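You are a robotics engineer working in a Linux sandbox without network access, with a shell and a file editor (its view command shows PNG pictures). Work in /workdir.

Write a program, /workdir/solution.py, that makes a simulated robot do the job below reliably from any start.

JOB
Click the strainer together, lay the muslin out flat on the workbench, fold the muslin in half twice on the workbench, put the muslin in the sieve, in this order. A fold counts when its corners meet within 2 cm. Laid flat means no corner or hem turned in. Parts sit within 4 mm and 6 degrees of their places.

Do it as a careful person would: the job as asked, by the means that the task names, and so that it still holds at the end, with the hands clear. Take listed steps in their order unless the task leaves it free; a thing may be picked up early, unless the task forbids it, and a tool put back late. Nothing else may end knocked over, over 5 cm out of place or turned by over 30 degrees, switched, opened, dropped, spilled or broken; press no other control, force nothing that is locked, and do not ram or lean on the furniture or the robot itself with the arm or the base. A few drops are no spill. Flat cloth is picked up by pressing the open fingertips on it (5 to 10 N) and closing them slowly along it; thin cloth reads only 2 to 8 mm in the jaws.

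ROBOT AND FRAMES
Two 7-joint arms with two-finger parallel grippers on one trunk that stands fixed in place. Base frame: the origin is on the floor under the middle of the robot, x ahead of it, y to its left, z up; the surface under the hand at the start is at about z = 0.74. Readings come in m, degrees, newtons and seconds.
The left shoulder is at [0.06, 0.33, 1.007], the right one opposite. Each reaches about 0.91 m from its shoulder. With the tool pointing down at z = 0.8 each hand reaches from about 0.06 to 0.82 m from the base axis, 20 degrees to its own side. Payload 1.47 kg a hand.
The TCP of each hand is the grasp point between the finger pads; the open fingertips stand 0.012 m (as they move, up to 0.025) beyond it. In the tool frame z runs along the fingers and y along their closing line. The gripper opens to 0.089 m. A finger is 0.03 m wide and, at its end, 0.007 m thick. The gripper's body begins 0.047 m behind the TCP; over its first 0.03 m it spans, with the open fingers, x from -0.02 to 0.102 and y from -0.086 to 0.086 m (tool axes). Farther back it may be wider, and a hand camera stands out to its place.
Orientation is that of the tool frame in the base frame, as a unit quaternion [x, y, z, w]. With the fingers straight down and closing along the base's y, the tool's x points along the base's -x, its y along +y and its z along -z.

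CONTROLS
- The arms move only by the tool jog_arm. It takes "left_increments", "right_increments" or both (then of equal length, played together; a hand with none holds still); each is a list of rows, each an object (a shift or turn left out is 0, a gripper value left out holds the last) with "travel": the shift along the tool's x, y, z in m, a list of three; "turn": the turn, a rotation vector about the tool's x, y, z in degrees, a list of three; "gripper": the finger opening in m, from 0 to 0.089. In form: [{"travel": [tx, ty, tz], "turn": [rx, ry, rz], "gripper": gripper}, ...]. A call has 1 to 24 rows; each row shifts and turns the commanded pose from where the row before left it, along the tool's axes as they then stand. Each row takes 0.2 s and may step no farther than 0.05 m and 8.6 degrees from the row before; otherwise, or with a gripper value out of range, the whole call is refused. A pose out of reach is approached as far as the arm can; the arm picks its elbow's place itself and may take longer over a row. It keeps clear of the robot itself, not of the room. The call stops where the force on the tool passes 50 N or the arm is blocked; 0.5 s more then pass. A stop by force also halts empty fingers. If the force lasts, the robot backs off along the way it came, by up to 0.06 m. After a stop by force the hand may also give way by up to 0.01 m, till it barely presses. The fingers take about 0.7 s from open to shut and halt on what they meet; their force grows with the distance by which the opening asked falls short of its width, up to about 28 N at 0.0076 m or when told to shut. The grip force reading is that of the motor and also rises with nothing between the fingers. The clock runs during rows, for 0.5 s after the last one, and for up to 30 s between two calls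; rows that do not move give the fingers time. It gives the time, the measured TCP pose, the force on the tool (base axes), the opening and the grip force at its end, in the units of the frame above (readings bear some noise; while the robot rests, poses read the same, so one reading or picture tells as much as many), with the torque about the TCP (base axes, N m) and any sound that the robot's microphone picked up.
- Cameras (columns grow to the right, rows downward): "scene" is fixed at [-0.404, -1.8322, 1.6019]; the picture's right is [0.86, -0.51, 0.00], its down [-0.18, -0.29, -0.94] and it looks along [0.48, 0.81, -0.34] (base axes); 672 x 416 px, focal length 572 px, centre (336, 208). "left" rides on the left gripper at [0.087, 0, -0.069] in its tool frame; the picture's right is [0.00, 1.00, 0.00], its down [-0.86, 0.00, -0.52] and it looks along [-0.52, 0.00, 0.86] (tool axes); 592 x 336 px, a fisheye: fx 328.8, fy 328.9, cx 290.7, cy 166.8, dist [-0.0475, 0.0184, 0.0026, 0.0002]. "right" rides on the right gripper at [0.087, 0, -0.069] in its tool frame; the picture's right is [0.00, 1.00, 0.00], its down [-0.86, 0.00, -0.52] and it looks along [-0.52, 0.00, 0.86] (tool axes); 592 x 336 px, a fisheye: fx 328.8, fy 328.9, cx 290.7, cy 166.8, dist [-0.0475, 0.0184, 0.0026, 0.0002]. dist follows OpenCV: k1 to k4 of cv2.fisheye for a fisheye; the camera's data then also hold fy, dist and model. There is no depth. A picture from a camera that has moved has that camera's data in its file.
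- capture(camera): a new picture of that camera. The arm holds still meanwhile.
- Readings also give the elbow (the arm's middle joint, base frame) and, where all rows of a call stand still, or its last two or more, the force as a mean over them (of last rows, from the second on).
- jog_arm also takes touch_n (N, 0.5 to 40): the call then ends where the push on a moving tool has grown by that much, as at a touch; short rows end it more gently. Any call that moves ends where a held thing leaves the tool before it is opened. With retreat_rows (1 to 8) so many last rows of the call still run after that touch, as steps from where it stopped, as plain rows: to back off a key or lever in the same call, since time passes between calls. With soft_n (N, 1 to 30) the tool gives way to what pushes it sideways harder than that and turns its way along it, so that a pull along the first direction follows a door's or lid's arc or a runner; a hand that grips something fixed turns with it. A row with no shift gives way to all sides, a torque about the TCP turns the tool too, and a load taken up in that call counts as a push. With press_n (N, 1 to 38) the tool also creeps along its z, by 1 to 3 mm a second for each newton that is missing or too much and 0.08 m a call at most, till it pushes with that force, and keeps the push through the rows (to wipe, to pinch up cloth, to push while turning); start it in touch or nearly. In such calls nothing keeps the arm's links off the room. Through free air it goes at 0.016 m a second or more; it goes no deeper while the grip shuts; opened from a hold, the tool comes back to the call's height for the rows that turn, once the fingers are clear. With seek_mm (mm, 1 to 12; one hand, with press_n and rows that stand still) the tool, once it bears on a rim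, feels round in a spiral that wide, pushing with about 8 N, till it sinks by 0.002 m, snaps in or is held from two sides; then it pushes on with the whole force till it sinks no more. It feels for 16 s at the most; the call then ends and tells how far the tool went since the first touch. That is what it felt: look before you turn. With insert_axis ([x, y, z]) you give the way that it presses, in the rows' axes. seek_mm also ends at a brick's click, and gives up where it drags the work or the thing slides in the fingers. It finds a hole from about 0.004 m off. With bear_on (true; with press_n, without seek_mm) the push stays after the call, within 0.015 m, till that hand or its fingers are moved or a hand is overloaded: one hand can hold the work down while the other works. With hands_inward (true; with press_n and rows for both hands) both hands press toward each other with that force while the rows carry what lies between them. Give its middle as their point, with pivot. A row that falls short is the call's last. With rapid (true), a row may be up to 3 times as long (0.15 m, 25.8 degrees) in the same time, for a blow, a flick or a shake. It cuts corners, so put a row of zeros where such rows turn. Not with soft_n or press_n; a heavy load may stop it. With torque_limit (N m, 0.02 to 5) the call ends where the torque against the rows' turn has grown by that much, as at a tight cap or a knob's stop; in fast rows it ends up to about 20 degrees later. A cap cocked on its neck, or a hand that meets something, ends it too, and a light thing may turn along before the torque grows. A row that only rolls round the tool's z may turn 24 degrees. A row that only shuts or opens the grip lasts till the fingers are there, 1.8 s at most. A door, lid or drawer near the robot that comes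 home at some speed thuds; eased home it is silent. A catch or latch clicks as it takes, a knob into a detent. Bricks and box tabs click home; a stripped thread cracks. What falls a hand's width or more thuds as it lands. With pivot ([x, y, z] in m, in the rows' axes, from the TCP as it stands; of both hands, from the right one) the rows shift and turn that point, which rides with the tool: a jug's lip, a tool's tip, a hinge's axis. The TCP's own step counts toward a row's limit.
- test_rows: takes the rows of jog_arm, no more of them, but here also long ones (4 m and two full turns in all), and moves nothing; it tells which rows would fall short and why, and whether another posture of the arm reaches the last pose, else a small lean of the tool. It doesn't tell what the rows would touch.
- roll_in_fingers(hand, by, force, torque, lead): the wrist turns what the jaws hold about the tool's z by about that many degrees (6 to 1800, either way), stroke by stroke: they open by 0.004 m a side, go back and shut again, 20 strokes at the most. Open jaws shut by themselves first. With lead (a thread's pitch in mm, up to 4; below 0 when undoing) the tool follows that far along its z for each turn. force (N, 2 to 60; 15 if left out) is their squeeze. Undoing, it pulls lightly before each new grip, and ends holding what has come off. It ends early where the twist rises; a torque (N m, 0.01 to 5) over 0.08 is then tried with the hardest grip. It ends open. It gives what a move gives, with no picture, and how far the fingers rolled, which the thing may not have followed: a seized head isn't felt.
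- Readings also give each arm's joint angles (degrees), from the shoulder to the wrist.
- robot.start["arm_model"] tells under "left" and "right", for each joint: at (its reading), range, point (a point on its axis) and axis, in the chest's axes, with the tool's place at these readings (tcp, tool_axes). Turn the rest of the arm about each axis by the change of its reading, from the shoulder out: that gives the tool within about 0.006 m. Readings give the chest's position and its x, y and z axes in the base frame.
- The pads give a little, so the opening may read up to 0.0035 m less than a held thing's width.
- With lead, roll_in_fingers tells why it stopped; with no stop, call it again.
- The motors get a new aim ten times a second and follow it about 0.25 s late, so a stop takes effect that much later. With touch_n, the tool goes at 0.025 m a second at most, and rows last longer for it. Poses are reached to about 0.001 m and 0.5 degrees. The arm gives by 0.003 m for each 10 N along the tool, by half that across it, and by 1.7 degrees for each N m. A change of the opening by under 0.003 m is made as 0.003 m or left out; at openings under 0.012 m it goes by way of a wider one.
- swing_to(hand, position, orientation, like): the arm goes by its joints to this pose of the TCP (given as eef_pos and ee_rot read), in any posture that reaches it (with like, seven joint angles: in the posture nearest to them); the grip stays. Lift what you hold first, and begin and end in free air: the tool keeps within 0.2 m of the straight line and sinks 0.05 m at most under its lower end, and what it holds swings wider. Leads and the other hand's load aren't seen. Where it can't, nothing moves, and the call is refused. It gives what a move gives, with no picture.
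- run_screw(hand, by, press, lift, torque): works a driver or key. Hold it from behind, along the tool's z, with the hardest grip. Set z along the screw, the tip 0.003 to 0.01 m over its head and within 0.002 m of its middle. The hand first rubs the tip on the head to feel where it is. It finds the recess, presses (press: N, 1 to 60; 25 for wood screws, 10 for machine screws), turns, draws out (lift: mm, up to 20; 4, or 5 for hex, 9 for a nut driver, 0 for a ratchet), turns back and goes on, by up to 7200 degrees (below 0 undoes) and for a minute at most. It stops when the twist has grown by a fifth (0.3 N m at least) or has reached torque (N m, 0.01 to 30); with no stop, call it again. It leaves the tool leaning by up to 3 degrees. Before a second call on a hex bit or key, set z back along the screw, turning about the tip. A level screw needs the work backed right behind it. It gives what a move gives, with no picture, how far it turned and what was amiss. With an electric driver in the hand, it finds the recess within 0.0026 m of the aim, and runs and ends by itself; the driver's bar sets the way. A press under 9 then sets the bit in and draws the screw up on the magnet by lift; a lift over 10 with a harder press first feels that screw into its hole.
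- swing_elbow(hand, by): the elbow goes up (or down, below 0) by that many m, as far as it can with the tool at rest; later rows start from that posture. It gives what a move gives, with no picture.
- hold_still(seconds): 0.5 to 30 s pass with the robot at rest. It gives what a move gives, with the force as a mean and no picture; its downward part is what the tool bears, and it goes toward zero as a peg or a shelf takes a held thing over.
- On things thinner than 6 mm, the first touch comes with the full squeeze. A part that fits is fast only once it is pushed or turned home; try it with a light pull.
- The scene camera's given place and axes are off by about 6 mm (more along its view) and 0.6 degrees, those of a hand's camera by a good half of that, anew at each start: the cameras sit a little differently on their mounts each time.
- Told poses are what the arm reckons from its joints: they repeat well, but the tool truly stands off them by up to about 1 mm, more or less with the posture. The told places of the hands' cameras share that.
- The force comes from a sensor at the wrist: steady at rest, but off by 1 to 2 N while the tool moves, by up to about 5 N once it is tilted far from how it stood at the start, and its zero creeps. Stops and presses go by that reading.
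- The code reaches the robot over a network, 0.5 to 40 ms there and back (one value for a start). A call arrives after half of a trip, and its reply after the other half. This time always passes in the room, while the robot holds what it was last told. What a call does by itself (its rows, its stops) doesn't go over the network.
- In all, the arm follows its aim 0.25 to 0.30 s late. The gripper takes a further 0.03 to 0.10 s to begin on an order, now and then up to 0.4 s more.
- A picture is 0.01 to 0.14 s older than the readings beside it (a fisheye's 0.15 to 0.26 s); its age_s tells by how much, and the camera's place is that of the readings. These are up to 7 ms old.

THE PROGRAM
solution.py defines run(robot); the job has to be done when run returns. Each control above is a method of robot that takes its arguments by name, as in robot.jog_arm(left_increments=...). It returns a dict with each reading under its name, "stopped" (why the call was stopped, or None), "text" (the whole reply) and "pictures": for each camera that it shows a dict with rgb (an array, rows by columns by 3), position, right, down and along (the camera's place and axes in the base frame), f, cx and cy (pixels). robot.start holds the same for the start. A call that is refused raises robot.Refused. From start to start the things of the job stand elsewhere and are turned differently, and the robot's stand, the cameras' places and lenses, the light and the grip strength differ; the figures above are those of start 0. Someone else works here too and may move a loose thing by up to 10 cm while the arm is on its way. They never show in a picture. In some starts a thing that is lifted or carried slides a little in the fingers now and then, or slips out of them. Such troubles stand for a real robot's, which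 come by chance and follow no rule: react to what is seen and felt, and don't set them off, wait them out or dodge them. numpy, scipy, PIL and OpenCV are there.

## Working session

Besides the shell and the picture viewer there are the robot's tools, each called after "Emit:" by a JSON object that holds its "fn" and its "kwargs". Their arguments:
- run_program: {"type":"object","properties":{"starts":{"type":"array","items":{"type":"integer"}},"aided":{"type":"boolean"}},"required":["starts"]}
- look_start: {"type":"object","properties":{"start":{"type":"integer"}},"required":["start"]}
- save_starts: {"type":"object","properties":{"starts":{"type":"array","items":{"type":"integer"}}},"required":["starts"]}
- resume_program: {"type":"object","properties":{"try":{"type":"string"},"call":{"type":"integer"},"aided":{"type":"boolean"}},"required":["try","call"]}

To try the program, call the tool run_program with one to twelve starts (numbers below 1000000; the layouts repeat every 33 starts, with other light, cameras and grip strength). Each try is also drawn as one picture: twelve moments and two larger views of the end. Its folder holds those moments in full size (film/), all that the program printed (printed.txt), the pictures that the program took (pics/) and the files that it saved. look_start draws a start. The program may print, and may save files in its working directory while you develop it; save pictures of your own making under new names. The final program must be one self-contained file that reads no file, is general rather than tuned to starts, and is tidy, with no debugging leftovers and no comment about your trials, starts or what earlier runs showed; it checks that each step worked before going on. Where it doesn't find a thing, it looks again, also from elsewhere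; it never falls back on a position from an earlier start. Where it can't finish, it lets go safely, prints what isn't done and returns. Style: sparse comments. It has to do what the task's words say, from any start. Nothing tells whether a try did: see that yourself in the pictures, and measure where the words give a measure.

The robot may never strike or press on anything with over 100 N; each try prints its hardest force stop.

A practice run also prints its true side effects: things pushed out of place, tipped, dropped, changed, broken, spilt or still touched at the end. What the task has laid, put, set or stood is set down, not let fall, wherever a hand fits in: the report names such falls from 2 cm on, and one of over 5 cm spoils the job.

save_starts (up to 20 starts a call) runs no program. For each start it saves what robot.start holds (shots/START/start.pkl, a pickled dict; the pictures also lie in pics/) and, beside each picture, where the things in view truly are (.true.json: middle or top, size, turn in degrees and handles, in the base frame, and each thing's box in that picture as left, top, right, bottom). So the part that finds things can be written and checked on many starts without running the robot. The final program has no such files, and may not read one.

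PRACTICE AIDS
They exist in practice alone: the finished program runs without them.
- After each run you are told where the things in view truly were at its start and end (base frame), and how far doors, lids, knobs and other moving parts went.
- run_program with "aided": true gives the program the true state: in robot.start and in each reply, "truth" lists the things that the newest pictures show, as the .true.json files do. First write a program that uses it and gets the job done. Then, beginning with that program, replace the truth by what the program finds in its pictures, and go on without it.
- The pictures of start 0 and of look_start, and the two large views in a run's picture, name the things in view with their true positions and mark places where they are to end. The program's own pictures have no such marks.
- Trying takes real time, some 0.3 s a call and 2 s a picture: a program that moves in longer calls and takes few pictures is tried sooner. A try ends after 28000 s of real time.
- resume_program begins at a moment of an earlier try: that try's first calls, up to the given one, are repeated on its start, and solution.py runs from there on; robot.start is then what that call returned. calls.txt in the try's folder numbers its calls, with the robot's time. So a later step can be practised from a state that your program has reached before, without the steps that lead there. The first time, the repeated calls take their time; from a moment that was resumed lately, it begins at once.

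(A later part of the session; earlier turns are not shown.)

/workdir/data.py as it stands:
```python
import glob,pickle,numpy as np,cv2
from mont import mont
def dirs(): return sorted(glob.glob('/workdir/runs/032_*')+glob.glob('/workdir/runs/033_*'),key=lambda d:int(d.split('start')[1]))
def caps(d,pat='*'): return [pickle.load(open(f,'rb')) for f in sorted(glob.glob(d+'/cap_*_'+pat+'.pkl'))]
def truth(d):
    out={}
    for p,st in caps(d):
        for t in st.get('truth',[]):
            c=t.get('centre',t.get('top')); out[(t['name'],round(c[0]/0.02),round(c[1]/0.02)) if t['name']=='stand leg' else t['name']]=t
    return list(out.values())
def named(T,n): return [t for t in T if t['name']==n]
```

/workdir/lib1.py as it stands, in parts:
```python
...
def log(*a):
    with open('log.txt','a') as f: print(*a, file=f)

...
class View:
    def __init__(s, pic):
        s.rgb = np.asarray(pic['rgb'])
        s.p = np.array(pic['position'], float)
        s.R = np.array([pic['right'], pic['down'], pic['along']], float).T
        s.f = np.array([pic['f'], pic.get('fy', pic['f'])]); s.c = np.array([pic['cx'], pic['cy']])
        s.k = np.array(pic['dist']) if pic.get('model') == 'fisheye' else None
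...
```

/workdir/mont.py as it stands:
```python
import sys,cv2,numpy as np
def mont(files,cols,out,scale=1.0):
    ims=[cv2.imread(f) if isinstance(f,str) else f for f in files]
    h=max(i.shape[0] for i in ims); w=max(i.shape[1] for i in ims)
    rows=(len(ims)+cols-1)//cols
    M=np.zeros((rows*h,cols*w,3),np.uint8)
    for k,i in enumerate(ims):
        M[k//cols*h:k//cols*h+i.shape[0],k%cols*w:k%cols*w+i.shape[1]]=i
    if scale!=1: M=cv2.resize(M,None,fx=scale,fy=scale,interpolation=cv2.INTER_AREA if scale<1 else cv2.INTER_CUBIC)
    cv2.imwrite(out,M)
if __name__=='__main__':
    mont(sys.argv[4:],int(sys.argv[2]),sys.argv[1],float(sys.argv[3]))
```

```bash
mkdir -p /workdir/src; cd /workdir; cat > src/a_base.py <<'E'
"""Clicks the strainer together, lays the muslin flat, folds it twice and puts it in the sieve."""
from functools import cached_property

import cv2
import numpy as np
from scipy import ndimage
from scipy.optimize import least_squares
from scipy.spatial.transform import Rotation

HANDS = ('left', 'right')
BENCH = 0.74
BOARD = BENCH + 0.009
OPEN = 0.089
UP = np.array([0.0, 0.0, 1.0])
DOWN = np.diag([-1.0, 1.0, -1.0])
CAMERA = np.array([0.087, 0.0, -0.069])


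class Failed(Exception):
    """A step did not work."""


# ---------------------------------------------------------------- geometry

def norm(v):
    return np.linalg.norm(v, axis=-1)


def unit(v):
    v = np.asarray(v, float)
    return v / np.maximum(norm(v), 1e-12)[..., None]


def xyz(p, z):
    p = np.asarray(p, float)[..., :2]
    return np.concatenate([p, np.broadcast_to(z, p.shape[:-1])[..., None]], -1)


def heading(v):
    return np.degrees(np.arctan2(v[1], v[0]))


def toward(degrees):
    return np.array([np.cos(np.radians(degrees)), np.sin(np.radians(degrees)), 0.0])


def wrap(degrees, period=360):
    return (degrees + period / 2) % period - period / 2


def turn(vector):
    return cv2.Rodrigues(np.radians(np.asarray(vector, float)))[0]


def turn_of(R):
    return Rotation.from_matrix(R).as_rotvec(degrees=True)


def spin(degrees):
    return turn(UP * degrees)


def swing(a, b):
    """Rotation vector of the shortest turn from direction a to direction b."""
    axis = np.cross(a, b)
    return unit(axis) * np.degrees(np.arctan2(norm(axis), np.dot(a, b)))


def ori(yaw, pitch=0.0, roll=0.0):
    return spin(yaw) @ DOWN @ turn([0, pitch, 0]) @ turn([roll, 0, 0])


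def tip(opening):
    """How far the fingertips stand beyond the TCP."""
    return np.sqrt(0.055 ** 2 - (0.0355 - (OPEN - opening) / 2) ** 2) - 0.030


def lattice(*axes):
    return np.stack(np.meshgrid(*axes, indexing='ij'), -1).reshape(-1, len(axes)).astype(float)


def cylinder(radius, *heights):
    return np.array([toward(a) * radius + UP * z for z in heights for a in range(0, 360, 15)])


def slab(half, *heights):
    return lattice([-half, half], [-half, half], heights)


class Kind:
    """A sort of part: convex pieces about its z axis, its colour, and the (tilt, origin height) it rests in."""

    def __init__(self, name, colour, pieces, rests=((0, 0.0),)):
        self.name, self.colour, self.pieces, self.rests = name, colour, pieces, rests
        self.points = np.concatenate(pieces)
        self.length = self.points[:, 2].max()


BASIN = Kind('basin', 'blue', [slab(0.110, 0, 0.036)])
TRAY = Kind('tray', 'green', [slab(0.112, 0.014, 0.048)])
LEG = Kind('leg', 'white', [cylinder(0.0075, 0, 0.021), cylinder(0.011, 0.021, 0.070), cylinder(0.0055, 0.070, 0.082)],
           ((0, 0.0), (90, 0.011)))
PLUG = Kind('plug', 'red', [cylinder(0.0075, 0, 0.010), cylinder(0.015, 0.010, 0.015), cylinder(0.008, 0.015, 0.034)],
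            ((0, 0.0), (52, 0.0057), (113, 0.020)))
SOCKETS = slab(0.082, 0.006)


class Body:
    def __init__(self, kind, p, R, match=0.0):
        self.kind, self.p, self.R, self.match = kind, np.asarray(p, float), R, match

    def place(self, points):
        return np.asarray(points) @ self.R.T + self.p

    def moved(self, shift=(0, 0, 0), vector=(0, 0, 0)):
        T = turn(vector)
        return Body(self.kind, self.centre + shift + T @ (self.p - self.centre), T @ self.R, self.match)

    @property
    def centre(self):
        return self.p + self.axis * self.kind.length / 2

    @property
    def axis(self):
        return self.R[:, 2]

    @property
    def tilt(self):
        return np.degrees(np.arccos(np.clip(self.axis[2], -1, 1)))

    @property
    def yaw(self):
        return heading(self.R[:, 0])


E
cat > src/b_view.py <<'E'
# ---------------------------------------------------------------- seeing

def ramp(x, low, high):
    return np.clip((x - low) / (high - low), 0, 1).astype(np.float32)


def sample(image, uv, outside=0.0):
    flat = np.reshape(uv, (-1, 2))
    values = ndimage.map_coordinates(image, [flat[:, 1], flat[:, 0]], order=1, cval=outside)
    return values.reshape(np.shape(uv)[:-1])


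def fill_hull(image, points, value):
    hull = cv2.convexHull(np.round(np.clip(points, -4000, 4000) * 16).astype(np.int32))
    cv2.fillConvexPoly(image, hull, value, shift=4)


class Camera:
    """What has been learnt about a hand camera: its offset on the mount and how it renders the wood."""

    def __init__(self):
        self.offset = np.zeros(6)
        self.wood = None


class View:
    """A fisheye picture with its camera and the hand that took it."""

    def __init__(self, picture, camera, tcp, tool, opening):
        self.rgb = np.asarray(picture['rgb'], np.float32)
        self.camera, self.tcp, self.tool, self.opening = camera, tcp, tool, opening
        self.told = np.array(picture['position'], float), np.array([picture[k] for k in ('right', 'down', 'along')]).T
        self.f = np.array([picture['f'], picture['fy']])
        self.c = np.array([picture['cx'], picture['cy']])
        self.lens = np.r_[np.array(picture['dist'])[::-1], 1]
        if camera.wood is None:
            camera.wood = self.wood_tint()

    def pose(self):
        p, R = self.told
        return p + R @ self.camera.offset[:3], R @ turn(self.camera.offset[3:])

    def project(self, points):
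        p, R = self.pose()
        q = (np.asarray(points, float) - p) @ R
        r = np.maximum(norm(q[..., :2]), 1e-9)
        angle = np.minimum(np.arctan2(r, q[..., 2]), 1.6)
        return q[..., :2] * (angle * np.polyval(self.lens, angle ** 2) / r)[..., None] * self.f + self.c

    @cached_property
    def clear(self):
        """1 where the fingers do not hide the scene."""
        mask = np.zeros(self.rgb.shape[:2], np.float32)
        mask[2:-2, 2:-2] = 1
        inner, end = self.opening / 2 - 0.004, tip(self.opening)
        for side in (-1, 1):
            finger = np.r_[lattice([-0.017, 0.017], [side * inner, side * (inner + 0.015)], [end + 0.004]),
                           lattice([-0.019, 0.019], [side * inner, side * (inner + 0.030)], [end - 0.060])]
            fill_hull(mask, self.project(finger @ self.tool.T + self.tcp), 0)
        return mask

    @cached_property
    def tint(self):
        """Blue against red, and green against both."""
        r, g, b = np.moveaxis(np.log(cv2.GaussianBlur(self.rgb, (0, 0), 0.7) + 6), 2, 0)
        return b - r, g - (r + b) / 2

    def wood_tint(self):
        pale, green = self.tint
        warm = (pale < -0.55) & (green > 0) & (green < 0.2) & (self.rgb[..., 0] > np.median(self.rgb[..., 0]))
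        return np.median(pale[warm]), np.median(green[warm])

    @cached_property
    def pale(self):
        return self.tint[0] - self.camera.wood[0]

    @cached_property
    def greenish(self):
        return self.tint[1] - self.camera.wood[1]

    @cached_property
    def blue(self):
        return ramp(self.pale, 0.5, 1.3) * ramp(self.rgb[..., 2], 4, 14)

    @cached_property
    def green(self):
        return ramp(self.greenish + self.pale / 2, 0.15, 0.65) * ramp(self.greenish, 0.0, 0.12)

    @cached_property
    def red(self):
        return ramp(-self.greenish - self.pale / 2, 0.10, 0.60)

    @cached_property
    def white(self):
        blue = cv2.GaussianBlur(self.rgb[..., 2], (0, 0), 0.7)
        return blue / np.float32(np.percentile(self.rgb[..., 0], 75))

    def visible(self, blockers=()):
        mask = self.clear.copy()
        for body in blockers:
            for piece in body.kind.pieces:
                points = body.place(piece)
                fill_hull(mask, self.project(((points[:, None] + points[::1 + len(points) // 9]) / 2).reshape(-1, 3)), 0)
        return cv2.erode(mask, np.ones((5, 5))) if blockers else mask

    def outline(self, body):
        """Points on the body's silhouette, in its own frame, and their outward normals in the picture."""
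        eye, axes = self.pose()
        facing = turn(swing(axes[:, 2], unit(body.centre - eye))) @ axes

        def flat(points):
            q = (body.place(points) - eye) @ facing
            return q[:, :2] / np.maximum(q[:, 2:], 0.01) * self.f[0]

        rings = [p[cv2.convexHull(flat(p).astype(np.float32), returnPoints=False)[:, 0]] for p in body.kind.pieces]
        hulls = [flat(ring) for ring in rings]
        points, tangents = [], []
        for ring, hull in zip(rings, hulls):
            ends = np.cumsum(norm(np.roll(hull, -1, 0) - hull))
            at = np.interp(np.arange(0.5, ends[-1], max(2.0, ends[-1] / 160)), np.r_[0, ends], np.arange(len(ends) + 1))
            along = (np.roll(ring, -1, 0) - ring)[at.astype(int)]
            on = ring[at.astype(int)] + along * (at % 1)[:, None]
            keep = np.ones(len(on), bool)
            for other in hulls:
                if other is not hull:
                    out = unit(np.roll(other, -1, 0) - other)[:, ::-1] * [1, -1]
                    keep &= ((flat(on)[:, None] - other) * out).sum(2).max(1) > 1.0
            points.append(on[keep])
            tangents.append(unit(along[keep]))
        points, tangents = np.concatenate(points), np.concatenate(tangents)
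        along = self.project(body.place(points + tangents * 1e-4)) - self.project(body.place(points))
        return points, unit(along)[:, ::-1] * [1, -1]


def find_edges(image, visible, uv, normals, reach):
    """Along each normal: how far off the image falls most steeply, by how much, and whether that is in sight."""
    steps = np.arange(-reach - 3, reach + 3.1, 0.5)
    line = uv[:, None] + normals[:, None] * steps[:, None]
    fall = -ndimage.gaussian_filter1d(sample(image, line), 2.0, axis=1, order=1, mode='nearest') * 7
    best = (fall * np.exp(-0.5 * (steps / reach) ** 2))[:, 5:-5].argmax(1) + 5
    a, b, c = (fall[np.arange(len(uv)), best + k] for k in (-1, 0, 1))
    offset = steps[best] + 0.5 * np.clip((c - a) / np.maximum(4 * b - 2 * a - 2 * c, 1e-6), -1, 1)
    near = np.abs(steps - offset[:, None] / 2) < np.abs(offset[:, None]) / 2 + 3
    return offset, b, (sample(visible, line) > 0.99).all(1, where=near)


def fit(body, views, freedom='xyzuvw', reaches=(10, 5, 2.5, 2), blockers=(), calibrate=False):
    """Moves the body (x, y, z: shifts; u, v, w: turns) till its silhouette lies on the edges in all views."""
    free = ['xyzuvw'.index(k) for k in freedom]
    scale = np.array([0.001, 0.001, 0.001, 1, 1, 1])
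    masks = [view.visible(blockers) for view in views]
    camera = views[0].camera
    for reach in reaches:
        pairs, seen = [], 0
        for view, mask in zip(views, masks):
            points, normals = view.outline(body)
            uv = view.project(body.place(points))
            offset, strength, shown = find_edges(getattr(view, body.kind.colour), mask, uv, normals, reach)
            good = shown & (strength > 0.1)
            seen += shown.sum()
            pairs.append((view, points[good], normals[good], (uv + normals * offset[:, None])[good],
                          np.minimum(strength[good] / 0.4, 1)))
        if sum(len(pair[1]) for pair in pairs) < 12:
            return Body(body.kind, body.p, body.R)
        start, mount = body, camera.offset.copy()

        def apply(x):
            step = np.zeros(6)
            step[free] = x[1:1 + len(free)] * scale[free]
            if calibrate:
                camera.offset = mount + x[-6:] * scale
            moved = start.moved(step[:3], step[3:])
            return moved, np.concatenate([((v.project(moved.place(p)) - e) * n).sum(1) for v, p, n, e, _ in pairs]) + x[0]

        weights = np.concatenate([pair[4] for pair in pairs])

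        def residual(x):
            errors = apply(x)[1] * weights
            return np.r_[errors, np.full(30, x[0]), x[1:] * 0.05, camera.offset / scale * [0.4, 0.4, 0.4, 3, 3, 3]]

        x = least_squares(residual, np.zeros(1 + len(free) + 6 * calibrate), loss='cauchy',
                          f_scale=reach / 3, diff_step=1e-4, max_nfev=8).x
        body, errors = apply(x)
        body.match = (np.abs(errors) < 1.2).sum() / max(seen, 1)
    return body


E
cat > vt.py <<'E'
import glob,time
exec(''.join(open(f).read() for f in sorted(glob.glob('/workdir/src/[a-y]_*.py'))))
from data import dirs,caps,truth,named,mont,pickle
np.set_printoptions(precision=4,suppress=True,linewidth=200)
def views(d,pat,h,cam):
    return [View(p,cam,np.array(st[h+'_eef_pos']),Rotation.from_quat(st[h+'_ee_rot']).as_matrix(),st[h+'_opening']) for p,st in caps(d,pat)]
def body_of(t):
    k={'catch basin':BASIN,'mesh tray':TRAY,'stand leg':LEG,'drain plug':PLUG}[t['name']]
    R=spin(t['yaw'])@turn([t['tilt'] if t['tilt']>10 else 0,0,0])
    return Body(k,np.array(t['centre'])-R[:,2]*k.length/2,R)
def draw(v,bodies,f=None,z=1):
    im=(v.rgb[...,::-1] if f is None else np.dstack([np.clip(getattr(v,f)*200,0,255)]*3)).astype(np.uint8).copy()
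    im[v.clear<1]//=2; im[v.clear<1]+=np.uint8([40,0,40])
    im=cv2.resize(im,None,fx=z,fy=z,interpolation=cv2.INTER_CUBIC)
    for b in bodies:
        for u in v.project(b.place(v.outline(b)[0])):
            x,y=((u+0.5)*z-0.5).round().astype(int)
            if 0<=x<im.shape[1] and 0<=y<im.shape[0]: im[y,x]=(255,255,0)
    return im
E
cat > t2.py <<'E'
from vt import *
ims=[]
for d in dirs():
    T=truth(d); cam=Camera(); V=views(d,'R[1B]','right',cam); B=body_of(named(T,'catch basin')[0])
    t=time.time(); b0=fit(B,V[:1],'xyw')
    b=fit(b0,V,'xyw',(12,6,3,2),calibrate=True)
    print(d[-3:],((b0.p-B.p)*1000).round(1)[:2],((b.p-B.p)*1000).round(1)[:2],round(b.yaw-B.yaw,1),round(b.match,2),(cam.offset*[1000,1000,1000,1,1,1]).round(2),'single',[((fit(b,[v],'xyw').p-b.p)*1000).round(1)[:2].tolist() for v in V],round(time.time()-t,1))
    if len(ims)<9: ims+=[draw(V[1],[b]),draw(V[1],[b],'blue'),draw(V[2],[b],'blue')]
mont(ims,3,'tmp/m.jpg')
E
python3 t2.py
```

```text
t99 [2.9 2. ] [0.2 0.5] 0.0 0.97 [ 2.49 -0.84 -4.94 -0.48 -0.09  0.05] single [[0.1, -0.1], [0.1, 0.0], [-0.1, 0.1], [-0.0, -0.0]] 0.2
100 [ 3.4 -1.7] [-0.2 -0.2] 0.5 0.99 [-2.64  3.46 -4.06 -0.04  0.1   0.06] single [[0.0, 0.0], [-0.2, -0.3], [0.3, -0.0], [-0.1, 0.2]] 0.2
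101 [-0.3 -4. ] [-0.1 -0.9] -0.4 0.96 [-1.84  0.52  0.55 -0.04 -0.21  0.45] single [[-0.0, -0.0], [0.4, -0.0], [-0.1, 0.3], [-0.3, -0.3]] 0.2
102 [1.7 5.1] [0. 2.] 0.5 0.94 [ 0.36  0.12 -1.95 -0.19  0.36 -0.55] single [[0.0, 0.0], [-0.4, 0.0], [0.1, -0.3], [0.2, 0.2]] 0.2
103 [ 2.1 -1.6] [-0.  -1.8] 0.4 0.94 [-0.71 -0.37  2.85 -0.22  0.13  0.15] single [[0.0, 0.1], [-0.2, 0.0], [-0.0, -0.1], [-0.0, 0.1]] 0.2
104 [0.3 1.5] [-1.7 -0.9] 0.3 0.98 [ 4.15 -2.25  1.44 -0.47 -0.21  0.38] single [[0.1, 0.0], [-0.1, 0.2], [-0.1, -0.2], [0.2, 0.1]] 0.2
105 [ 2.3 -0.3] [ 1.1 -0.3] -0.4 0.99 [ 2.53  0.75 -6.75 -0.1  -0.29  0.21] single [[-0.1, -0.0], [0.4, -0.0], [-0.1, 0.3], [-0.2, -0.2]] 0.2
106 [ 5.5 -1.9] [ 2.  -1.2] -0.2 0.99 [ 1.7   1.77  3.02 -0.23 -0.27  0.06] single [[0.0, -0.0], [-0.0, -0.0], [0.1, 0.0], [-0.1, 0.0]] 0.2
107 [0.2 2.5] [-1.1  0. ] 0.5 0.99 [ 0.8   2.89 -1.19  0.2   0.19 -0.02] single [[-0.0, 0.0], [-0.1, 0.6], [-0.2, -0.3], [0.3, -0.1]] 0.2
108 [ 3.5 -2.1] [0.3 0.3] 0.4 0.99 [-2.43  5.32 -2.5   0.24 -0.1  -0.57] single [[-0.0, 0.0], [-0.0, 0.1], [-0.0, -0.1], [0.1, 0.0]] 0.2
109 [ 2.  -0.5] [ 0.8 -1.2] -0.1 0.99 [-1.91  1.06  3.33 -0.09  0.22 -0.68] single [[0.1, 0.0], [-0.3, -0.1], [0.1, -0.2], [0.1, 0.3]] 0.2
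110 [4.6 2.2] [ 1.5 -0.5] -0.0 0.95 [ 4.2   2.62 -4.87 -0.05 -0.06  0.13] single [[0.0, -0.2], [0.1, 0.2], [-0.2, 0.0], [0.1, -0.1]] 0.2
111 [5.4 0.4] [ 1.2 -1.1] -0.5 0.98 [ 1.48  2.24  0.   -0.23  0.01 -0.09] single [[-0.0, 0.0], [0.2, 0.0], [-0.1, 0.1], [-0.1, -0.1]] 0.2
114 [-0.9 -5.6] [0.3 0.3] 0.5 0.98 [-3.69  1.15 -4.7   0.29 -0.31 -0.06] single [[-0.1, -0.0], [0.1, -0.0], [-0.0, 0.1], [-0.1, -0.0]] 0.2
117 [2.5 0.7] [-1.  -1.1] -0.4 0.95 [ 2.54  3.28  1.96 -0.03 -0.04 -0.29] single [[0.0, 0.1], [0.1, 0.3], [-0.8, -0.1], [0.2, -0.2]] 0.2
119 [ 7.5 -1.3] [ 0.4 -0.6] 0.2 0.96 [-3.49  4.24 -1.1  -0.38  0.32 -0.04] single [[0.0, 0.1], [-0.3, 0.5], [-0.5, -0.6], [0.6, 0.0]] 0.2
120 [-0.3  0. ] [ 1.2 -0.9] 0.6 0.98 [ 0.52  0.5  -9.74 -0.01  0.02 -0.68] single [[-0.0, 0.0], [0.1, -0.1], [0.2, 0.2], [-0.3, 0.0]] 0.2
128 [ 1.7 -2.4] [ 1.5 -0.6] -0.1 0.98 [ 1.61  1.92  1.35  0.19 -0.43 -0.04] single [[-0.0, 0.0], [-0.3, 0.3], [-0.2, -0.6], [0.5, 0.0]] 0.2
```

View /workdir/tmp/m.jpg

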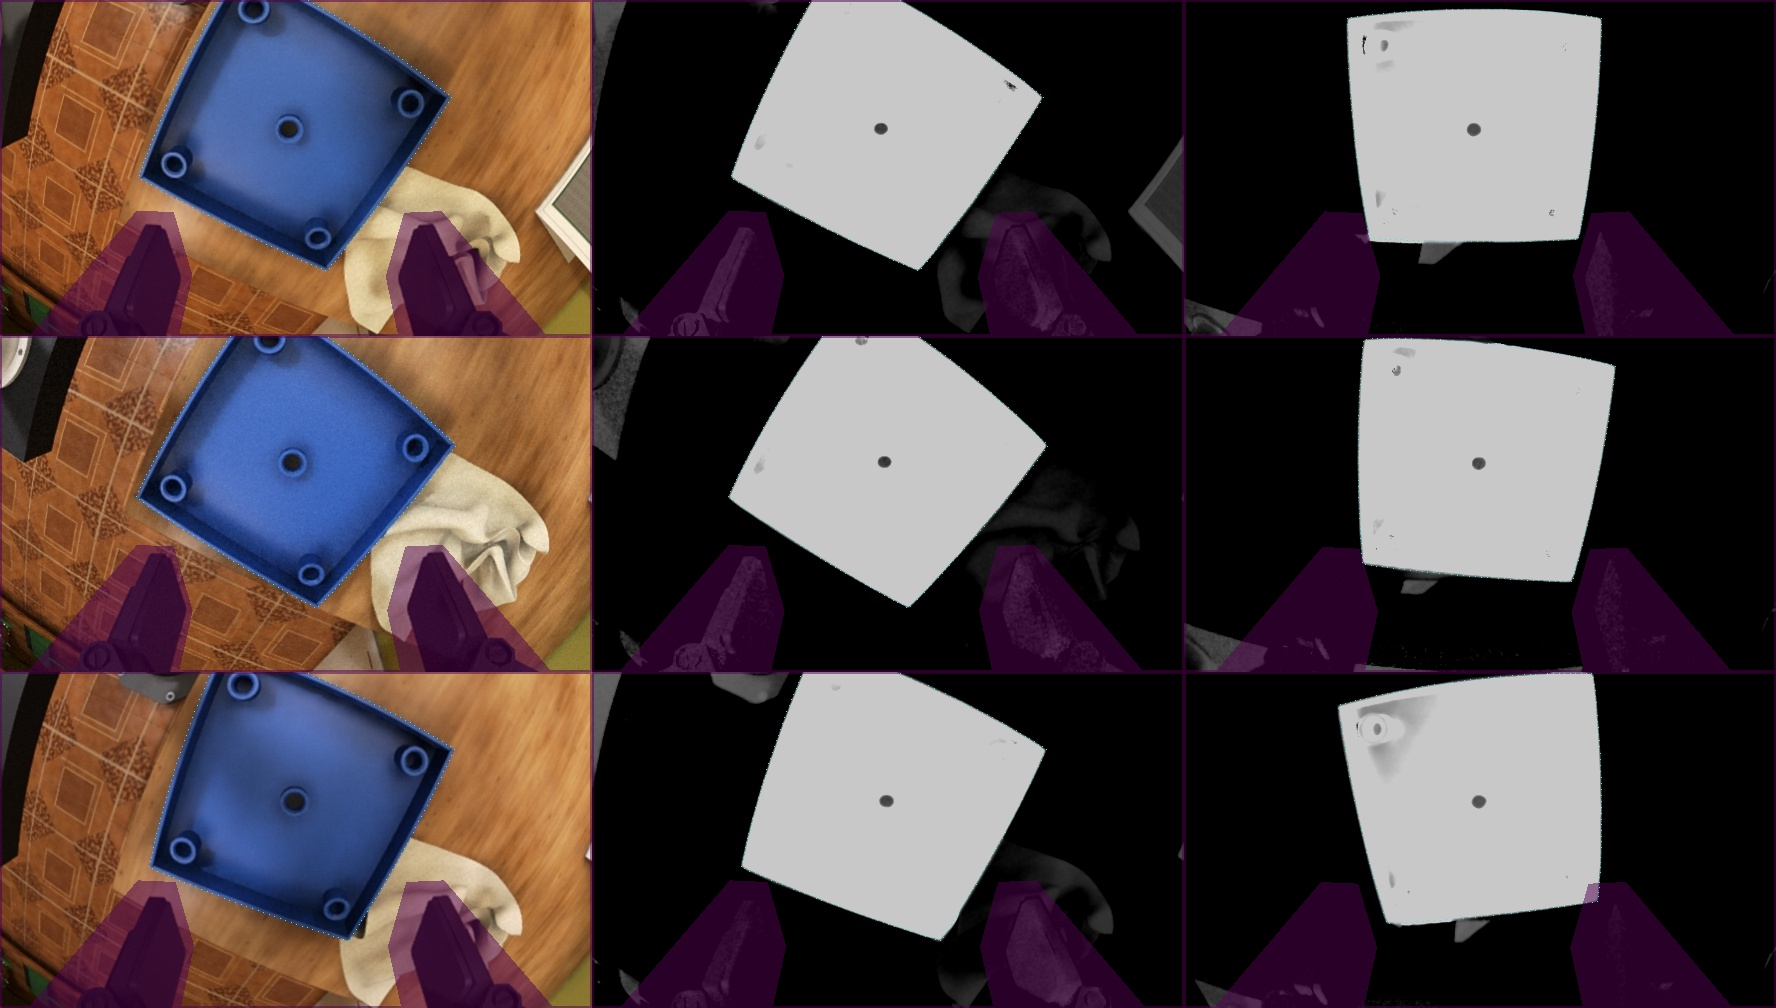

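```bash
cd /workdir; python3 - <<'E'
import re
s=open('src/b_view.py').read()
old=s[s.index('def find_edges'):s.index('def fit(')]
new='''def find_edges(view, colour, visible, uv, normals, reach):
    """Along each normal: how far off the colour ends, how clearly, and whether that is in sight."""
    steps = np.arange(-reach - 4, reach + 4.1, 0.5)
    line = uv[:, None] + normals[:, None] * steps[:, None]

    def slope(image, width):
        return ndimage.gaussian_filter1d(sample(image, line), width, axis=1, order=1, mode='nearest')

    fall = np.maximum(-slope(getattr(view, colour), 3.0) * 9, 0)
    sharp = norm(np.stack([slope(view.rgb[..., k], 1.3) for k in range(3)], -1)) * np.minimum(fall, 0.5)
    best = (sharp * np.exp(-0.5 * (steps / reach) ** 2))[:, 7:-7].argmax(1) + 7
    rows = np.arange(len(uv))
    a, b, c = (sharp[rows, best + k] for k in (-1, 0, 1))
    offset = steps[best] + 0.5 * np.clip((c - a) / np.maximum(4 * b - 2 * a - 2 * c, 1e-6), -1, 1)
    near = np.abs(steps - offset[:, None] / 2) < np.abs(offset[:, None]) / 2 + 3
    return offset, fall[rows, best], (sample(visible, line) > 0.99).all(1, where=near)


'''
s=s.replace(old,new).replace("find_edges(getattr(view, body.kind.colour), mask,","find_edges(view, body.kind.colour, mask,")
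open('src/b_view.py','w').write(s)
E
python3 t2.py | cut -c1-100
```

```text
t99 [4.4 0.6] [-0.   0.5] 0.2 0.94 [ 4.41 -4.43 -3.46 -1.03 -0.4  -0.23] single [[0.6, -0.6], [0.1, 
100 [ 5.9 -2. ] [-0.4 -0.2] -1.5 0.92 [-3.75  2.35 -3.64 -0.17  0.01  2.2 ] single [[0.0, -0.4], [-0
101 [ 1.3 -4.3] [-0.1 -0.7] -0.0 0.87 [-1.97  1.81  1.15  0.24 -0.15  0.05] single [[1.6, -0.6], [0.
102 [3.3 3.6] [0.1 2. ] -0.1 0.89 [ 2.5  -2.82 -0.48 -0.65 -0.08 -0.08] single [[0.7, -0.1], [-0.5, 
103 [ 3.8 -3.5] [ 0.7 -2.4] 0.0 0.78 [-0.63  1.58  2.72  0.01 -0.11  0.68] single [[0.0, -0.1], [-1.
104 [ 1.8 -0.1] [-1.8 -0.7] -2.0 0.96 [ 3.9  -3.62  5.28 -0.61 -0.46  2.74] single [[0.4, -0.0], [-0
105 [ 2.2 -0.4] [ 1.1 -0.2] -1.9 0.94 [ 3.09 -3.34 -3.78 -0.7  -0.59  1.6 ] single [[0.6, -0.0], [0.
106 [ 6.2 -3.5] [ 1.8 -1. ] -0.8 0.95 [ 2.68 -0.5   4.87 -0.56 -0.52  0.59] single [[0.4, -0.0], [0.
107 [1.5 0.8] [-1.   0.2] -0.7 0.94 [ 0.77  0.52  1.69 -0.11  0.05  1.12] single [[0.1, 0.1], [-0.1,
108 [ 4.1 -3.6] [-0.   0.8] -0.4 0.93 [-2.06  2.73 -0.42 -0.09 -0.27  0.12] single [[0.4, 0.1], [-0.
109 [ 2.6 -2.1] [ 0.6 -1. ] -0.8 0.98 [-1.66 -1.48  5.23 -0.41  0.09  0.02] single [[0.6, 0.0], [-0.
110 [6.  1.6] [ 1.2 -0.3] 0.2 0.97 [ 7.25 -0.15 -3.38 -0.43 -0.54 -0.27] single [[0.5, -0.3], [0.1, 
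111 [ 6.6 -0.5] [ 1. -1.] -0.7 0.98 [ 2.97 -2.21  2.23 -0.9  -0.29  0.09] single [[0.4, -0.1], [0.0,
114 [ 0.7 -7. ] [0.2 0.4] -0.4 0.97 [-3.43 -2.97 -2.19 -0.31 -0.44  0.87] single [[0.3, 0.1], [0.1, 
117 [ 4.  -0.5] [-0.7 -1.1] -2.1 0.84 [ 4.98  4.97  4.71  0.28 -0.69  1.35] single [[-0.0, -0.1], [0
119 [ 8.9 -2.8] [ 1.  -1.4] 0.1 0.89 [-1.65  5.97  2.7  -0.16  0.05  0.05] single [[-0.0, 0.0], [-0.
120 [-0.6  0.3] [ 0.9 -0.8] -2.2 0.95 [ 3.92  1.61 -5.95  0.33 -0.92  2.01] single [[-0.0, -0.1], [0
128 [ 2.5 -3.7] [ 1.5 -0.5] -0.3 0.97 [ 4.33 -1.27  3.55 -0.31 -0.92  0.03] single [[0.1, -0.0], [-0
```

```bash
cd /workdir; python3 - <<'E'
s=open('src/b_view.py').read()
old=s[s.index('def fit('):]
new='''def fit(body, views, freedom='xyzuvw', reaches=(10, 5, 2.5, 2), blockers=(), calibrate=False):
    """Moves the body (x, y, z: shifts; u, v, w: turns) till its silhouette lies on the edges in all views."""
    scale = np.array([0.001, 0.001, 0.001, 1, 1, 1])
    free = ['xyzuvw'.index(k) for k in freedom] + list(range(6, 13 if calibrate else 7))
    stiffness = np.array([0.05] * 6 + [4, 0.5, 0.5, 0.5, 5, 5, 5])[free]
    masks = [view.visible(blockers) for view in views]
    camera = views[0].camera
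    for reach in reaches:
        pairs, weights, seen = [], [], 0
        for view, mask in zip(views, masks):
            points, normals = view.outline(body)
            uv = view.project(body.place(points))
            offset, strength, shown = find_edges(view, body.kind.colour, mask, uv, normals, reach)
            good = shown & (strength > 0.08)
            seen += shown.sum()
            pairs.append((view, points[good], normals[good], (uv + normals * offset[:, None])[good]))
            weights.extend(np.minimum(strength[good] / 0.4, 1))
        if len(weights) < 12:
            return Body(body.kind, body.p, body.R)

        def misfit(x):
            camera.offset = x[7:] * scale
            moved = body.moved(x[:3] * 0.001, x[3:6])
            return np.concatenate([((v.project(moved.place(p)) - e) * n).sum(1) for v, p, n, e in pairs]) + x[6]

        x = np.r_[np.zeros(7), camera.offset / scale]
        errors = misfit(x)
        J = np.array([misfit(x + np.eye(13)[k] * 0.01) - errors for k in free]).T / 0.01
        for _ in range(6):
            w = weights / np.hypot(1, errors / (reach / 3))
            x[free] -= np.linalg.lstsq(np.r_[J * w[:, None], np.diag(stiffness)],
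                                       np.r_[errors * w, x[free] * stiffness], rcond=None)[0]
            errors = misfit(x)
        body = body.moved(x[:3] * 0.001, x[3:6])
        body.match = (np.abs(errors) < 1.2).sum() / seen
    return body


'''
open('src/b_view.py','w').write(s.replace(old,new))
s=open('src/a_base.py').read().replace("from scipy.optimize import least_squares\n",""); open('src/a_base.py','w').write(s)
E
python3 t2.py | cut -c1-130
```

```text
t99 [4.8 1.1] [0.  0.6] 0.1 0.86 [ 2.9  -1.9  -4.68 -0.61 -0.15 -0.08] single [[1.7, -1.2], [0.1, 0.1], [-0.4, 0.1], [0.1, -0.1]] 
100 [ 5.9 -2. ] [-0.4 -0.3] 0.4 0.83 [-2.16  1.94 -4.32 -0.27 -0.01  0.23] single [[0.9, -1.3], [-0.1, -0.2], [2.0, -0.1], [-0.0, 
101 [ 1.3 -4.3] [-0.2 -0.7] -0.2 0.91 [-1.33  1.61  1.43  0.23 -0.28  0.2 ] single [[-0.4, -0.5], [0.4, 0.0], [-0.2, 0.4], [-0.0, 
102 [3.4 3.7] [0.1 2. ] -0.1 0.84 [ 1.57 -0.81 -1.52 -0.32  0.08 -0.05] single [[1.5, -0.6], [-0.5, -0.1], [0.2, -0.3], [0.2, 0.3]
103 [ 3.8 -3.5] [ 0.8 -2.8] 0.5 0.8 [-1.21  0.66  3.2  -0.16  0.09  0.25] single [[0.2, 0.0], [-1.2, -0.4], [-1.0, 0.3], [0.1, 0.8
104 [ 1.8 -0.1] [-1.7 -0.8] 0.5 0.87 [ 4.51 -2.04  1.39 -0.4  -0.25  0.23] single [[2.1, -1.7], [-0.1, 0.2], [-0.3, -0.1], [0.1, -
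105 [ 2.2 -0.2] [ 1.  -0.3] -0.4 0.85 [ 2.11 -0.24 -6.36 -0.21 -0.24  0.14] single [[1.4, -1.4], [0.2, -0.0], [-0.4, 0.4], [-0.2, 
106 [ 6.2 -3.5] [ 1.8 -1. ] -0.6 0.91 [ 2.46  0.72  4.27 -0.35 -0.46  0.44] single [[1.0, -0.4], [-0.0, -0.1], [0.0, 0.1], [-0.0, 
107 [1.6 0.7] [-1.   0.1] 0.1 0.92 [ 1.7   0.64  0.02 -0.14 -0.01  0.28] single [[0.5, -0.9], [-0.2, 0.2], [-0.5, -0.2], [0.3, 0.1
108 [ 3.3 -3.6] [-0.   0.8] -0.3 0.93 [-2.15  3.07 -1.12 -0.05 -0.25  0.09] single [[0.3, -0.1], [-0.0, 0.1], [-0.2, -0.1], [0.1, 
109 [ 2.6 -2.1] [ 0.6 -1. ] -0.8 0.95 [-1.52 -0.44  4.58 -0.24  0.07  0.01] single [[1.1, 0.1], [-0.3, 0.0], [0.1, -0.3], [0.1, 0.
110 [6.2 1.9] [ 1.2 -0.3] 0.1 0.9 [ 5.12  0.76 -3.99 -0.29 -0.2  -0.06] single [[1.0, -0.8], [0.1, 0.2], [-0.3, 0.1], [0.1, -0.2]]
111 [ 6.6 -0.5] [ 1. -1.] -0.6 0.88 [ 1.95  0.24  0.67 -0.51 -0.1   0.01] single [[1.1, -0.6], [0.0, 0.0], [-0.2, 0.2], [-0.1, -0.
114 [ 0.6 -6.9] [0.2 0.4] 0.1 0.98 [-2.63 -2.52 -2.91 -0.26 -0.52  0.31] single [[0.5, -0.4], [0.1, -0.0], [-0.1, 0.2], [-0.1, -0.
117 [ 4.  -0.5] [-0.8 -1. ] -0.7 0.82 [ 3.68  2.92  3.2  -0.1  -0.27  0.02] single [[0.5, -0.8], [0.1, 0.1], [-1.9, 0.2], [0.1, -0
119 [ 8.8 -2.8] [ 1.  -1.4] 0.1 0.89 [-1.58  5.79  1.6  -0.22  0.04 -0.01] single [[0.0, -0.0], [-0.1, 0.3], [0.1, -0.1], [0.3, 2.
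120 [-0.6  0.3] [ 1.  -0.8] -0.2 0.9 [ 1.86  0.14 -8.16  0.02 -0.31  0.05] single [[1.1, -1.0], [0.1, -0.1], [-0.2, 0.3], [-0.3, 0
128 [ 2.5 -3.7] [ 1.5 -0.5] -0.4 0.97 [ 2.31 -0.89  2.93 -0.26 -0.6   0.25] single [[0.2, -0.3], [-0.5, 0.3], [-0.3, -0.4], [0.5, 
```

```bash
cd /workdir; cat > src/c_find.py <<'E'
CELL = 0.002
CORNER = np.array([0.10, -0.80])
GRID = np.moveaxis(np.mgrid[:460, :860], 0, -1) * CELL + CORNER


def cell_of(points):
    """Column and row of places on the bench in the maps."""
    return ((np.asarray(points)[..., :2] - CORNER) / CELL)[..., ::-1]


def disc(radius):
    n = 2 * round(radius / CELL) + 1
    return cv2.getStructuringElement(cv2.MORPH_ELLIPSE, (n, n))


def top_views(views, colour, z, blockers=(), flattest=0.5):
    """Each view's colour as a map of the plane at height z; nan where it is not seen."""
    maps = []
    points = xyz(GRID[::4, ::4] + 1.5 * CELL, z)
    for view in views:
        uv = np.dstack([view.project(points), unit(view.pose()[0] - points)[..., 2]]).astype(np.float32)
        u, v, steep = cv2.split(cv2.resize(uv, GRID.shape[1::-1]))
        shown = (cv2.remap(view.visible(blockers), u, v, cv2.INTER_LINEAR) > 0.99) & (steep > flattest)
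        maps.append(np.where(shown, cv2.remap(getattr(view, colour), u, v, cv2.INTER_LINEAR), np.nan))
    return np.array(maps, np.float32)


def agreed(maps, least=1, unseen=0.0):
    """The lowest value among the views, so that glare and things at other heights drop out."""
    return np.where(np.isfinite(maps).sum(0) >= least, np.fmin.reduce(maps), np.float32(unseen))


def peaks(score, floor, apart, most):
    score, found = score.copy(), []
    while len(found) < most and score.max() > floor:
        found.append(GRID[np.unravel_index(score.argmax(), score.shape)])
        score[norm(GRID - found[-1]) < apart] = floor
    return found


def find_square(kind, views, foot, freedom):
    """The basin or the tray, standing at about the given height."""
    maps = top_views(views, kind.colour, foot + kind.length - 0.004)
    seen = cv2.resize(np.nansum(maps, 0) / np.maximum(np.isfinite(maps).sum(0), 1), None, fx=0.5, fy=0.5).astype(np.float32)
    offsets = xyz(np.moveaxis(np.mgrid[-48:49, -48:49], 0, -1) * 2 * CELL, 0)
    tries = []
    for yaw in range(-45, 45, 5):
        out = np.abs(offsets @ spin(yaw)).max(-1)
        frame, around = np.abs(out - 0.106) < 0.008, np.abs(out - 0.126) < 0.008
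        score = cv2.filter2D(seen, -1, frame / frame.sum() - around / around.sum(), borderType=cv2.BORDER_CONSTANT)
        tries.append((score.max(), yaw, GRID[::2, ::2][np.unravel_index(score.argmax(), score.shape)]))
    score, yaw, xy = max(tries)
    body = fit(Body(kind, xyz(xy, foot), spin(yaw)), views, freedom)
    return body if score > 0.15 and body.match > 0.3 else None


def coverage(body, views, blockers):
    """How well the body's colour fills its silhouette and stops there."""
    scores = []
    for view in views:
        inside = np.zeros(view.rgb.shape[:2], np.uint8)
        for piece in body.kind.pieces:
            fill_hull(inside, view.project(body.place(piece)), 1)
        shown = view.visible(blockers) > 0
        if (shown & (inside > 0)).sum() > max(60, 0.7 * inside.sum()):
            colour = view.plastic if body.kind is LEG else view.red
            width = 2 * round(0.008 * view.f[0] / norm(view.pose()[0] - body.centre)) + 3
            around = cv2.dilate(inside, np.ones((width, width))) > cv2.dilate(inside, np.ones((3, 3)))
            scores.append(colour[shown & (inside > 0)].mean() - colour[shown & around].sum() / inside.sum())
    return np.mean(scores) if scores else 0.0


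def resting(kind, centre, tilt, direction):
    R = turn(np.cross(UP, toward(direction)) * tilt)
    return Body(kind, centre - R[:, 2] * kind.length / 2, R)


def best_fit(guesses, views, blockers):
    """The guess that fits best once it is fitted."""
    rough = [fit(g, views, 'xyz' if g.tilt < 1 else 'xyzw', (7, 4, 2.5), blockers) for g in guesses]
    best = max(rough, key=lambda body: body.match + coverage(body, views, blockers))
    if best.tilt > 1:
        best = fit(best, views, 'xyzuvw', (2.5, 2), blockers)
    return best


def find_parts(kind, views, blockers):
    """All loose legs or plugs that the views show, the surest first."""
    found = []
    for z in (BENCH + 0.078, BENCH + 0.016) if kind is LEG else (BENCH + 0.018,):
        seen = agreed(top_views(views, 'plastic' if kind is LEG else 'red', z, blockers), 2)
        score = cv2.GaussianBlur(seen, (0, 0), 2.5) - 1.5 * cv2.GaussianBlur(seen, (0, 0), 14)
        labels = ndimage.label(cv2.GaussianBlur(seen, (0, 0), 2.5) > 0.15)[0]
        for xy in peaks(score, 0.15, 0.03, 8):
            blob = GRID[(labels == sample(labels, np.round(cell_of(xy)))) & (norm(GRID - xy) < 0.08)]
            if any(norm(xyz(blob.mean(0), z) - other.centre) < 0.02 for other in found):
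                continue
            if kind is PLUG:
                poses = [(xy, z, tilt, a) for tilt, _ in kind.rests for a in range(0, 360 if tilt else 1, 45)]
            elif z > BENCH + 0.05:
                poses = [(xy, BENCH + 0.045, tilt, 0) for tilt in (0, 180)]
            else:
                along = heading(np.linalg.svd(blob - blob.mean(0), full_matrices=False)[2][0])
                poses = [(blob.mean(0), z - 0.003, 90, along + a) for a in (0, 180)]
            body = best_fit([resting(kind, xyz(p, h), tilt, a) for p, h, tilt, a in poses], views, blockers)
            cover = coverage(body, views, blockers)
            if body.match > 0.25 and cover > 0.2 and -0.012 < body.place(kind.points)[:, 2].min() - BENCH < 0.035:
                body.match += cover
                found.append(body)
    found.sort(key=lambda body: -body.match)
    return [a for i, a in enumerate(found) if all(norm(a.centre - b.centre) > 0.02 for b in found[:i])]


E
python3 - <<'E'
s=open('/workdir/src/b_view.py').read()
s=s.replace('''    def visible(self''','''    @cached_property
    def plastic(self):
        return ramp(self.pale, 0.35, 0.70) * ramp(self.white, 0.3, 0.6) * ramp(-self.pale, -1.5, -1.2)

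    def visible(self''')
open('/workdir/src/b_view.py','w').write(s)
E
cat > t3.py <<'E'
from vt import *
ims=[]
for d in dirs():
    T=truth(d); cam=Camera(); V=views(d,'L[1-4]','left',cam); t=time.time()
    tr=find_square(TRAY,V,BENCH+0.005,'xyzw'); tr=fit(tr,V,calibrate=True); TT=body_of(named(T,'mesh tray')[0])
    s=d[-3:]+' tray %s %.1f t%.1f m%.2f'%(((tr.centre-TT.centre)*1000).round().astype(int),wrap(tr.yaw-TT.yaw,90),tr.tilt,tr.match)
    al=[tr]
    for k,n in ((LEG,'stand leg'),(PLUG,'drain plug')):
        F=find_parts(k,V,[tr]); TB=[body_of(t) for t in named(T,n)]; al+=F
        s+=' |%d/%d'%(len(F),len(TB))
        for f in F:
            b=min(TB,key=lambda b:norm(b.centre-f.centre)); s+=' (%.0f %.0f° %.2f)'%(norm(b.centre-f.centre)*1000,norm(swing(b.axis,f.axis)),f.match)
    print(s,round(time.time()-t,1))
    if len(ims)<4: ims+=[draw(V[1],al,z=2)[100:600,200:1100],draw(V[2],al,'plastic',z=2)[:500,100:1000]]
mont(ims,2,'tmp/m.jpg')
E
python3 t3.py
```

```text
t99 tray [0 0 0] 0.3 t0.2 m0.98 |7/4 (2 0° 1.61) (0 0° 1.40) (1 0° 1.28) (1 0° 1.05) (180 85° 0.88) (323 95° 0.81) (349 90° 0.70) |1/1 (2 0° 1.62) 4.1
100 tray [-1  1 -2] 0.3 t0.4 m0.94 |6/4 (4 6° 1.67) (1 0° 1.41) (2 0° 1.22) (2 0° 1.04) (413 80° 0.65) (339 0° 0.49) |1/1 (4 0° 1.55) 2.6
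101 tray [ 1  0 -1] 0.2 t2.0 m0.89 |9/4 (3 2° 1.67) (1 0° 1.13) (1 0° 1.09) (432 87° 0.87) (313 91° 0.84) (413 83° 0.82) (572 98° 0.74) (1 0° 0.71) (336 90° 0.62) |1/1 (2 0° 1.61) 2.8
102 tray [ 1 -1 -2] -0.7 t0.5 m0.94 |7/4 (2 0° 1.50) (2 1° 1.43) (1 0° 1.17) (2 0° 1.12) (359 88° 0.88) (321 86° 0.72) (271 92° 0.71) |1/1 (4 0° 1.73) 2.5
103 tray [ 1 -1 -3] -0.4 t3.8 m0.88 |7/4 (3 5° 1.61) (2 0° 1.37) (3 0° 1.36) (2 0° 1.34) (253 98° 1.02) (304 92° 0.92) (266 91° 0.84) |1/1 (4 0° 1.51) 2.5
104 tray [ 0 -1  0] -0.2 t0.1 m0.96 |5/4 (7 7° 1.80) (5 176° 1.78) (1 0° 1.28) (2 0° 1.20) (350 15° 1.05) |1/1 (1 0° 1.47) 2.7
105 tray [ 1  0 -2] 0.3 t1.1 m0.97 |8/4 (4 9° 1.77) (1 0° 1.48) (3 6° 1.48) (1 0° 1.15) (297 85° 0.88) (267 86° 0.83) (328 97° 0.80) (282 0° 0.48) |1/1 (2 0° 1.77) 3.8
106 tray [-1  1  2] -0.5 t0.6 m0.80 |7/4 (3 0° 1.09) (3 0° 1.08) (4 0° 0.95) (503 81° 0.95) (187 85° 0.86) (518 85° 0.77) (451 170° 0.70) |1/1 (2 0° 1.80) 2.8
107 tray [0 0 1] -0.3 t3.4 m0.93 |7/4 (2 0° 1.27) (2 0° 1.26) (2 0° 1.18) (2 0° 0.98) (267 80° 0.90) (334 93° 0.73) (421 93° 0.56) |1/1 (4 0° 1.70) 3.3
108 tray [ 2 -1 -2] -0.2 t3.9 m0.94 |8/4 (1 0° 1.31) (1 0° 1.19) (313 88° 1.10) (1 0° 0.90) (267 81° 0.86) (500 90° 0.86) (275 97° 0.83) (316 177° 0.70) |1/1 (1 0° 1.68) 3.1
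109 tray [-1 -1 -2] -0.3 t1.2 m0.91 |10/4 (2 0° 1.18) (3 0° 1.13) (3 0° 1.02) (446 84° 0.98) (398 102° 0.98) (528 91° 0.93) (5 0° 0.85) (502 81° 0.84) (219 86° 0.80) (437 0° 0.65) |1/1 (3 0° 1.66) 3.3
110 tray [1 0 1] -0.2 t4.4 m0.90 |6/4 (1 0° 1.29) (1 0° 1.21) (2 0° 1.08) (3 0° 1.03) (511 87° 0.96) (272 91° 0.62) |0/1 2.3
111 tray [ 0 -1 -3] 0.1 t3.6 m0.94 |5/4 (1 0° 1.09) (1 0° 1.06) (1 0° 1.05) (290 87° 0.97) (320 89° 0.66) |1/1 (3 128° 1.68) 2.8
114 tray [ 1  0 -1] -0.1 t0.4 m0.91 |6/4 (1 0° 1.29) (3 0° 1.21) (2 0° 1.17) (2 0° 1.13) (241 96° 0.81) (365 87° 0.75) |1/1 (1 0° 1.69) 3.1
117 tray [1 2 1] -0.1 t1.0 m0.87 |7/4 (5 179° 1.78) (2 0° 1.59) (3 0° 1.45) (4 0° 1.27) (311 75° 0.84) (277 74° 0.82) (332 167° 0.63) |1/1 (3 0° 1.64) 2.7
119 tray [ 2  1 -4] -0.3 t3.7 m0.92 |9/4 (2 0° 1.70) (1 0° 1.35) (3 0° 1.23) (1 0° 1.18) (303 78° 0.86) (302 95° 0.84) (302 84° 0.72) (317 51° 0.63) (301 168° 0.58) |1/1 (2 58° 1.80) 2.5
120 tray [-1 -2 -1] -0.5 t3.9 m0.95 |6/4 (2 0° 1.59) (4 0° 1.38) (2 0° 1.27) (4 0° 1.19) (349 88° 0.98) (267 90° 0.76) |1/1 (1 0° 1.67) 3.1
128 tray [-2 -1  0] 0.4 t3.7 m0.93 |9/4 (1 0° 1.53) (3 178° 1.42) (1 0° 1.27) (2 0° 1.25) (428 118° 1.16) (177 92° 0.88) (217 96° 0.82) (293 167° 0.70) (222 157° 0.57) |1/1 (2 16° 1.74) 2.7
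```

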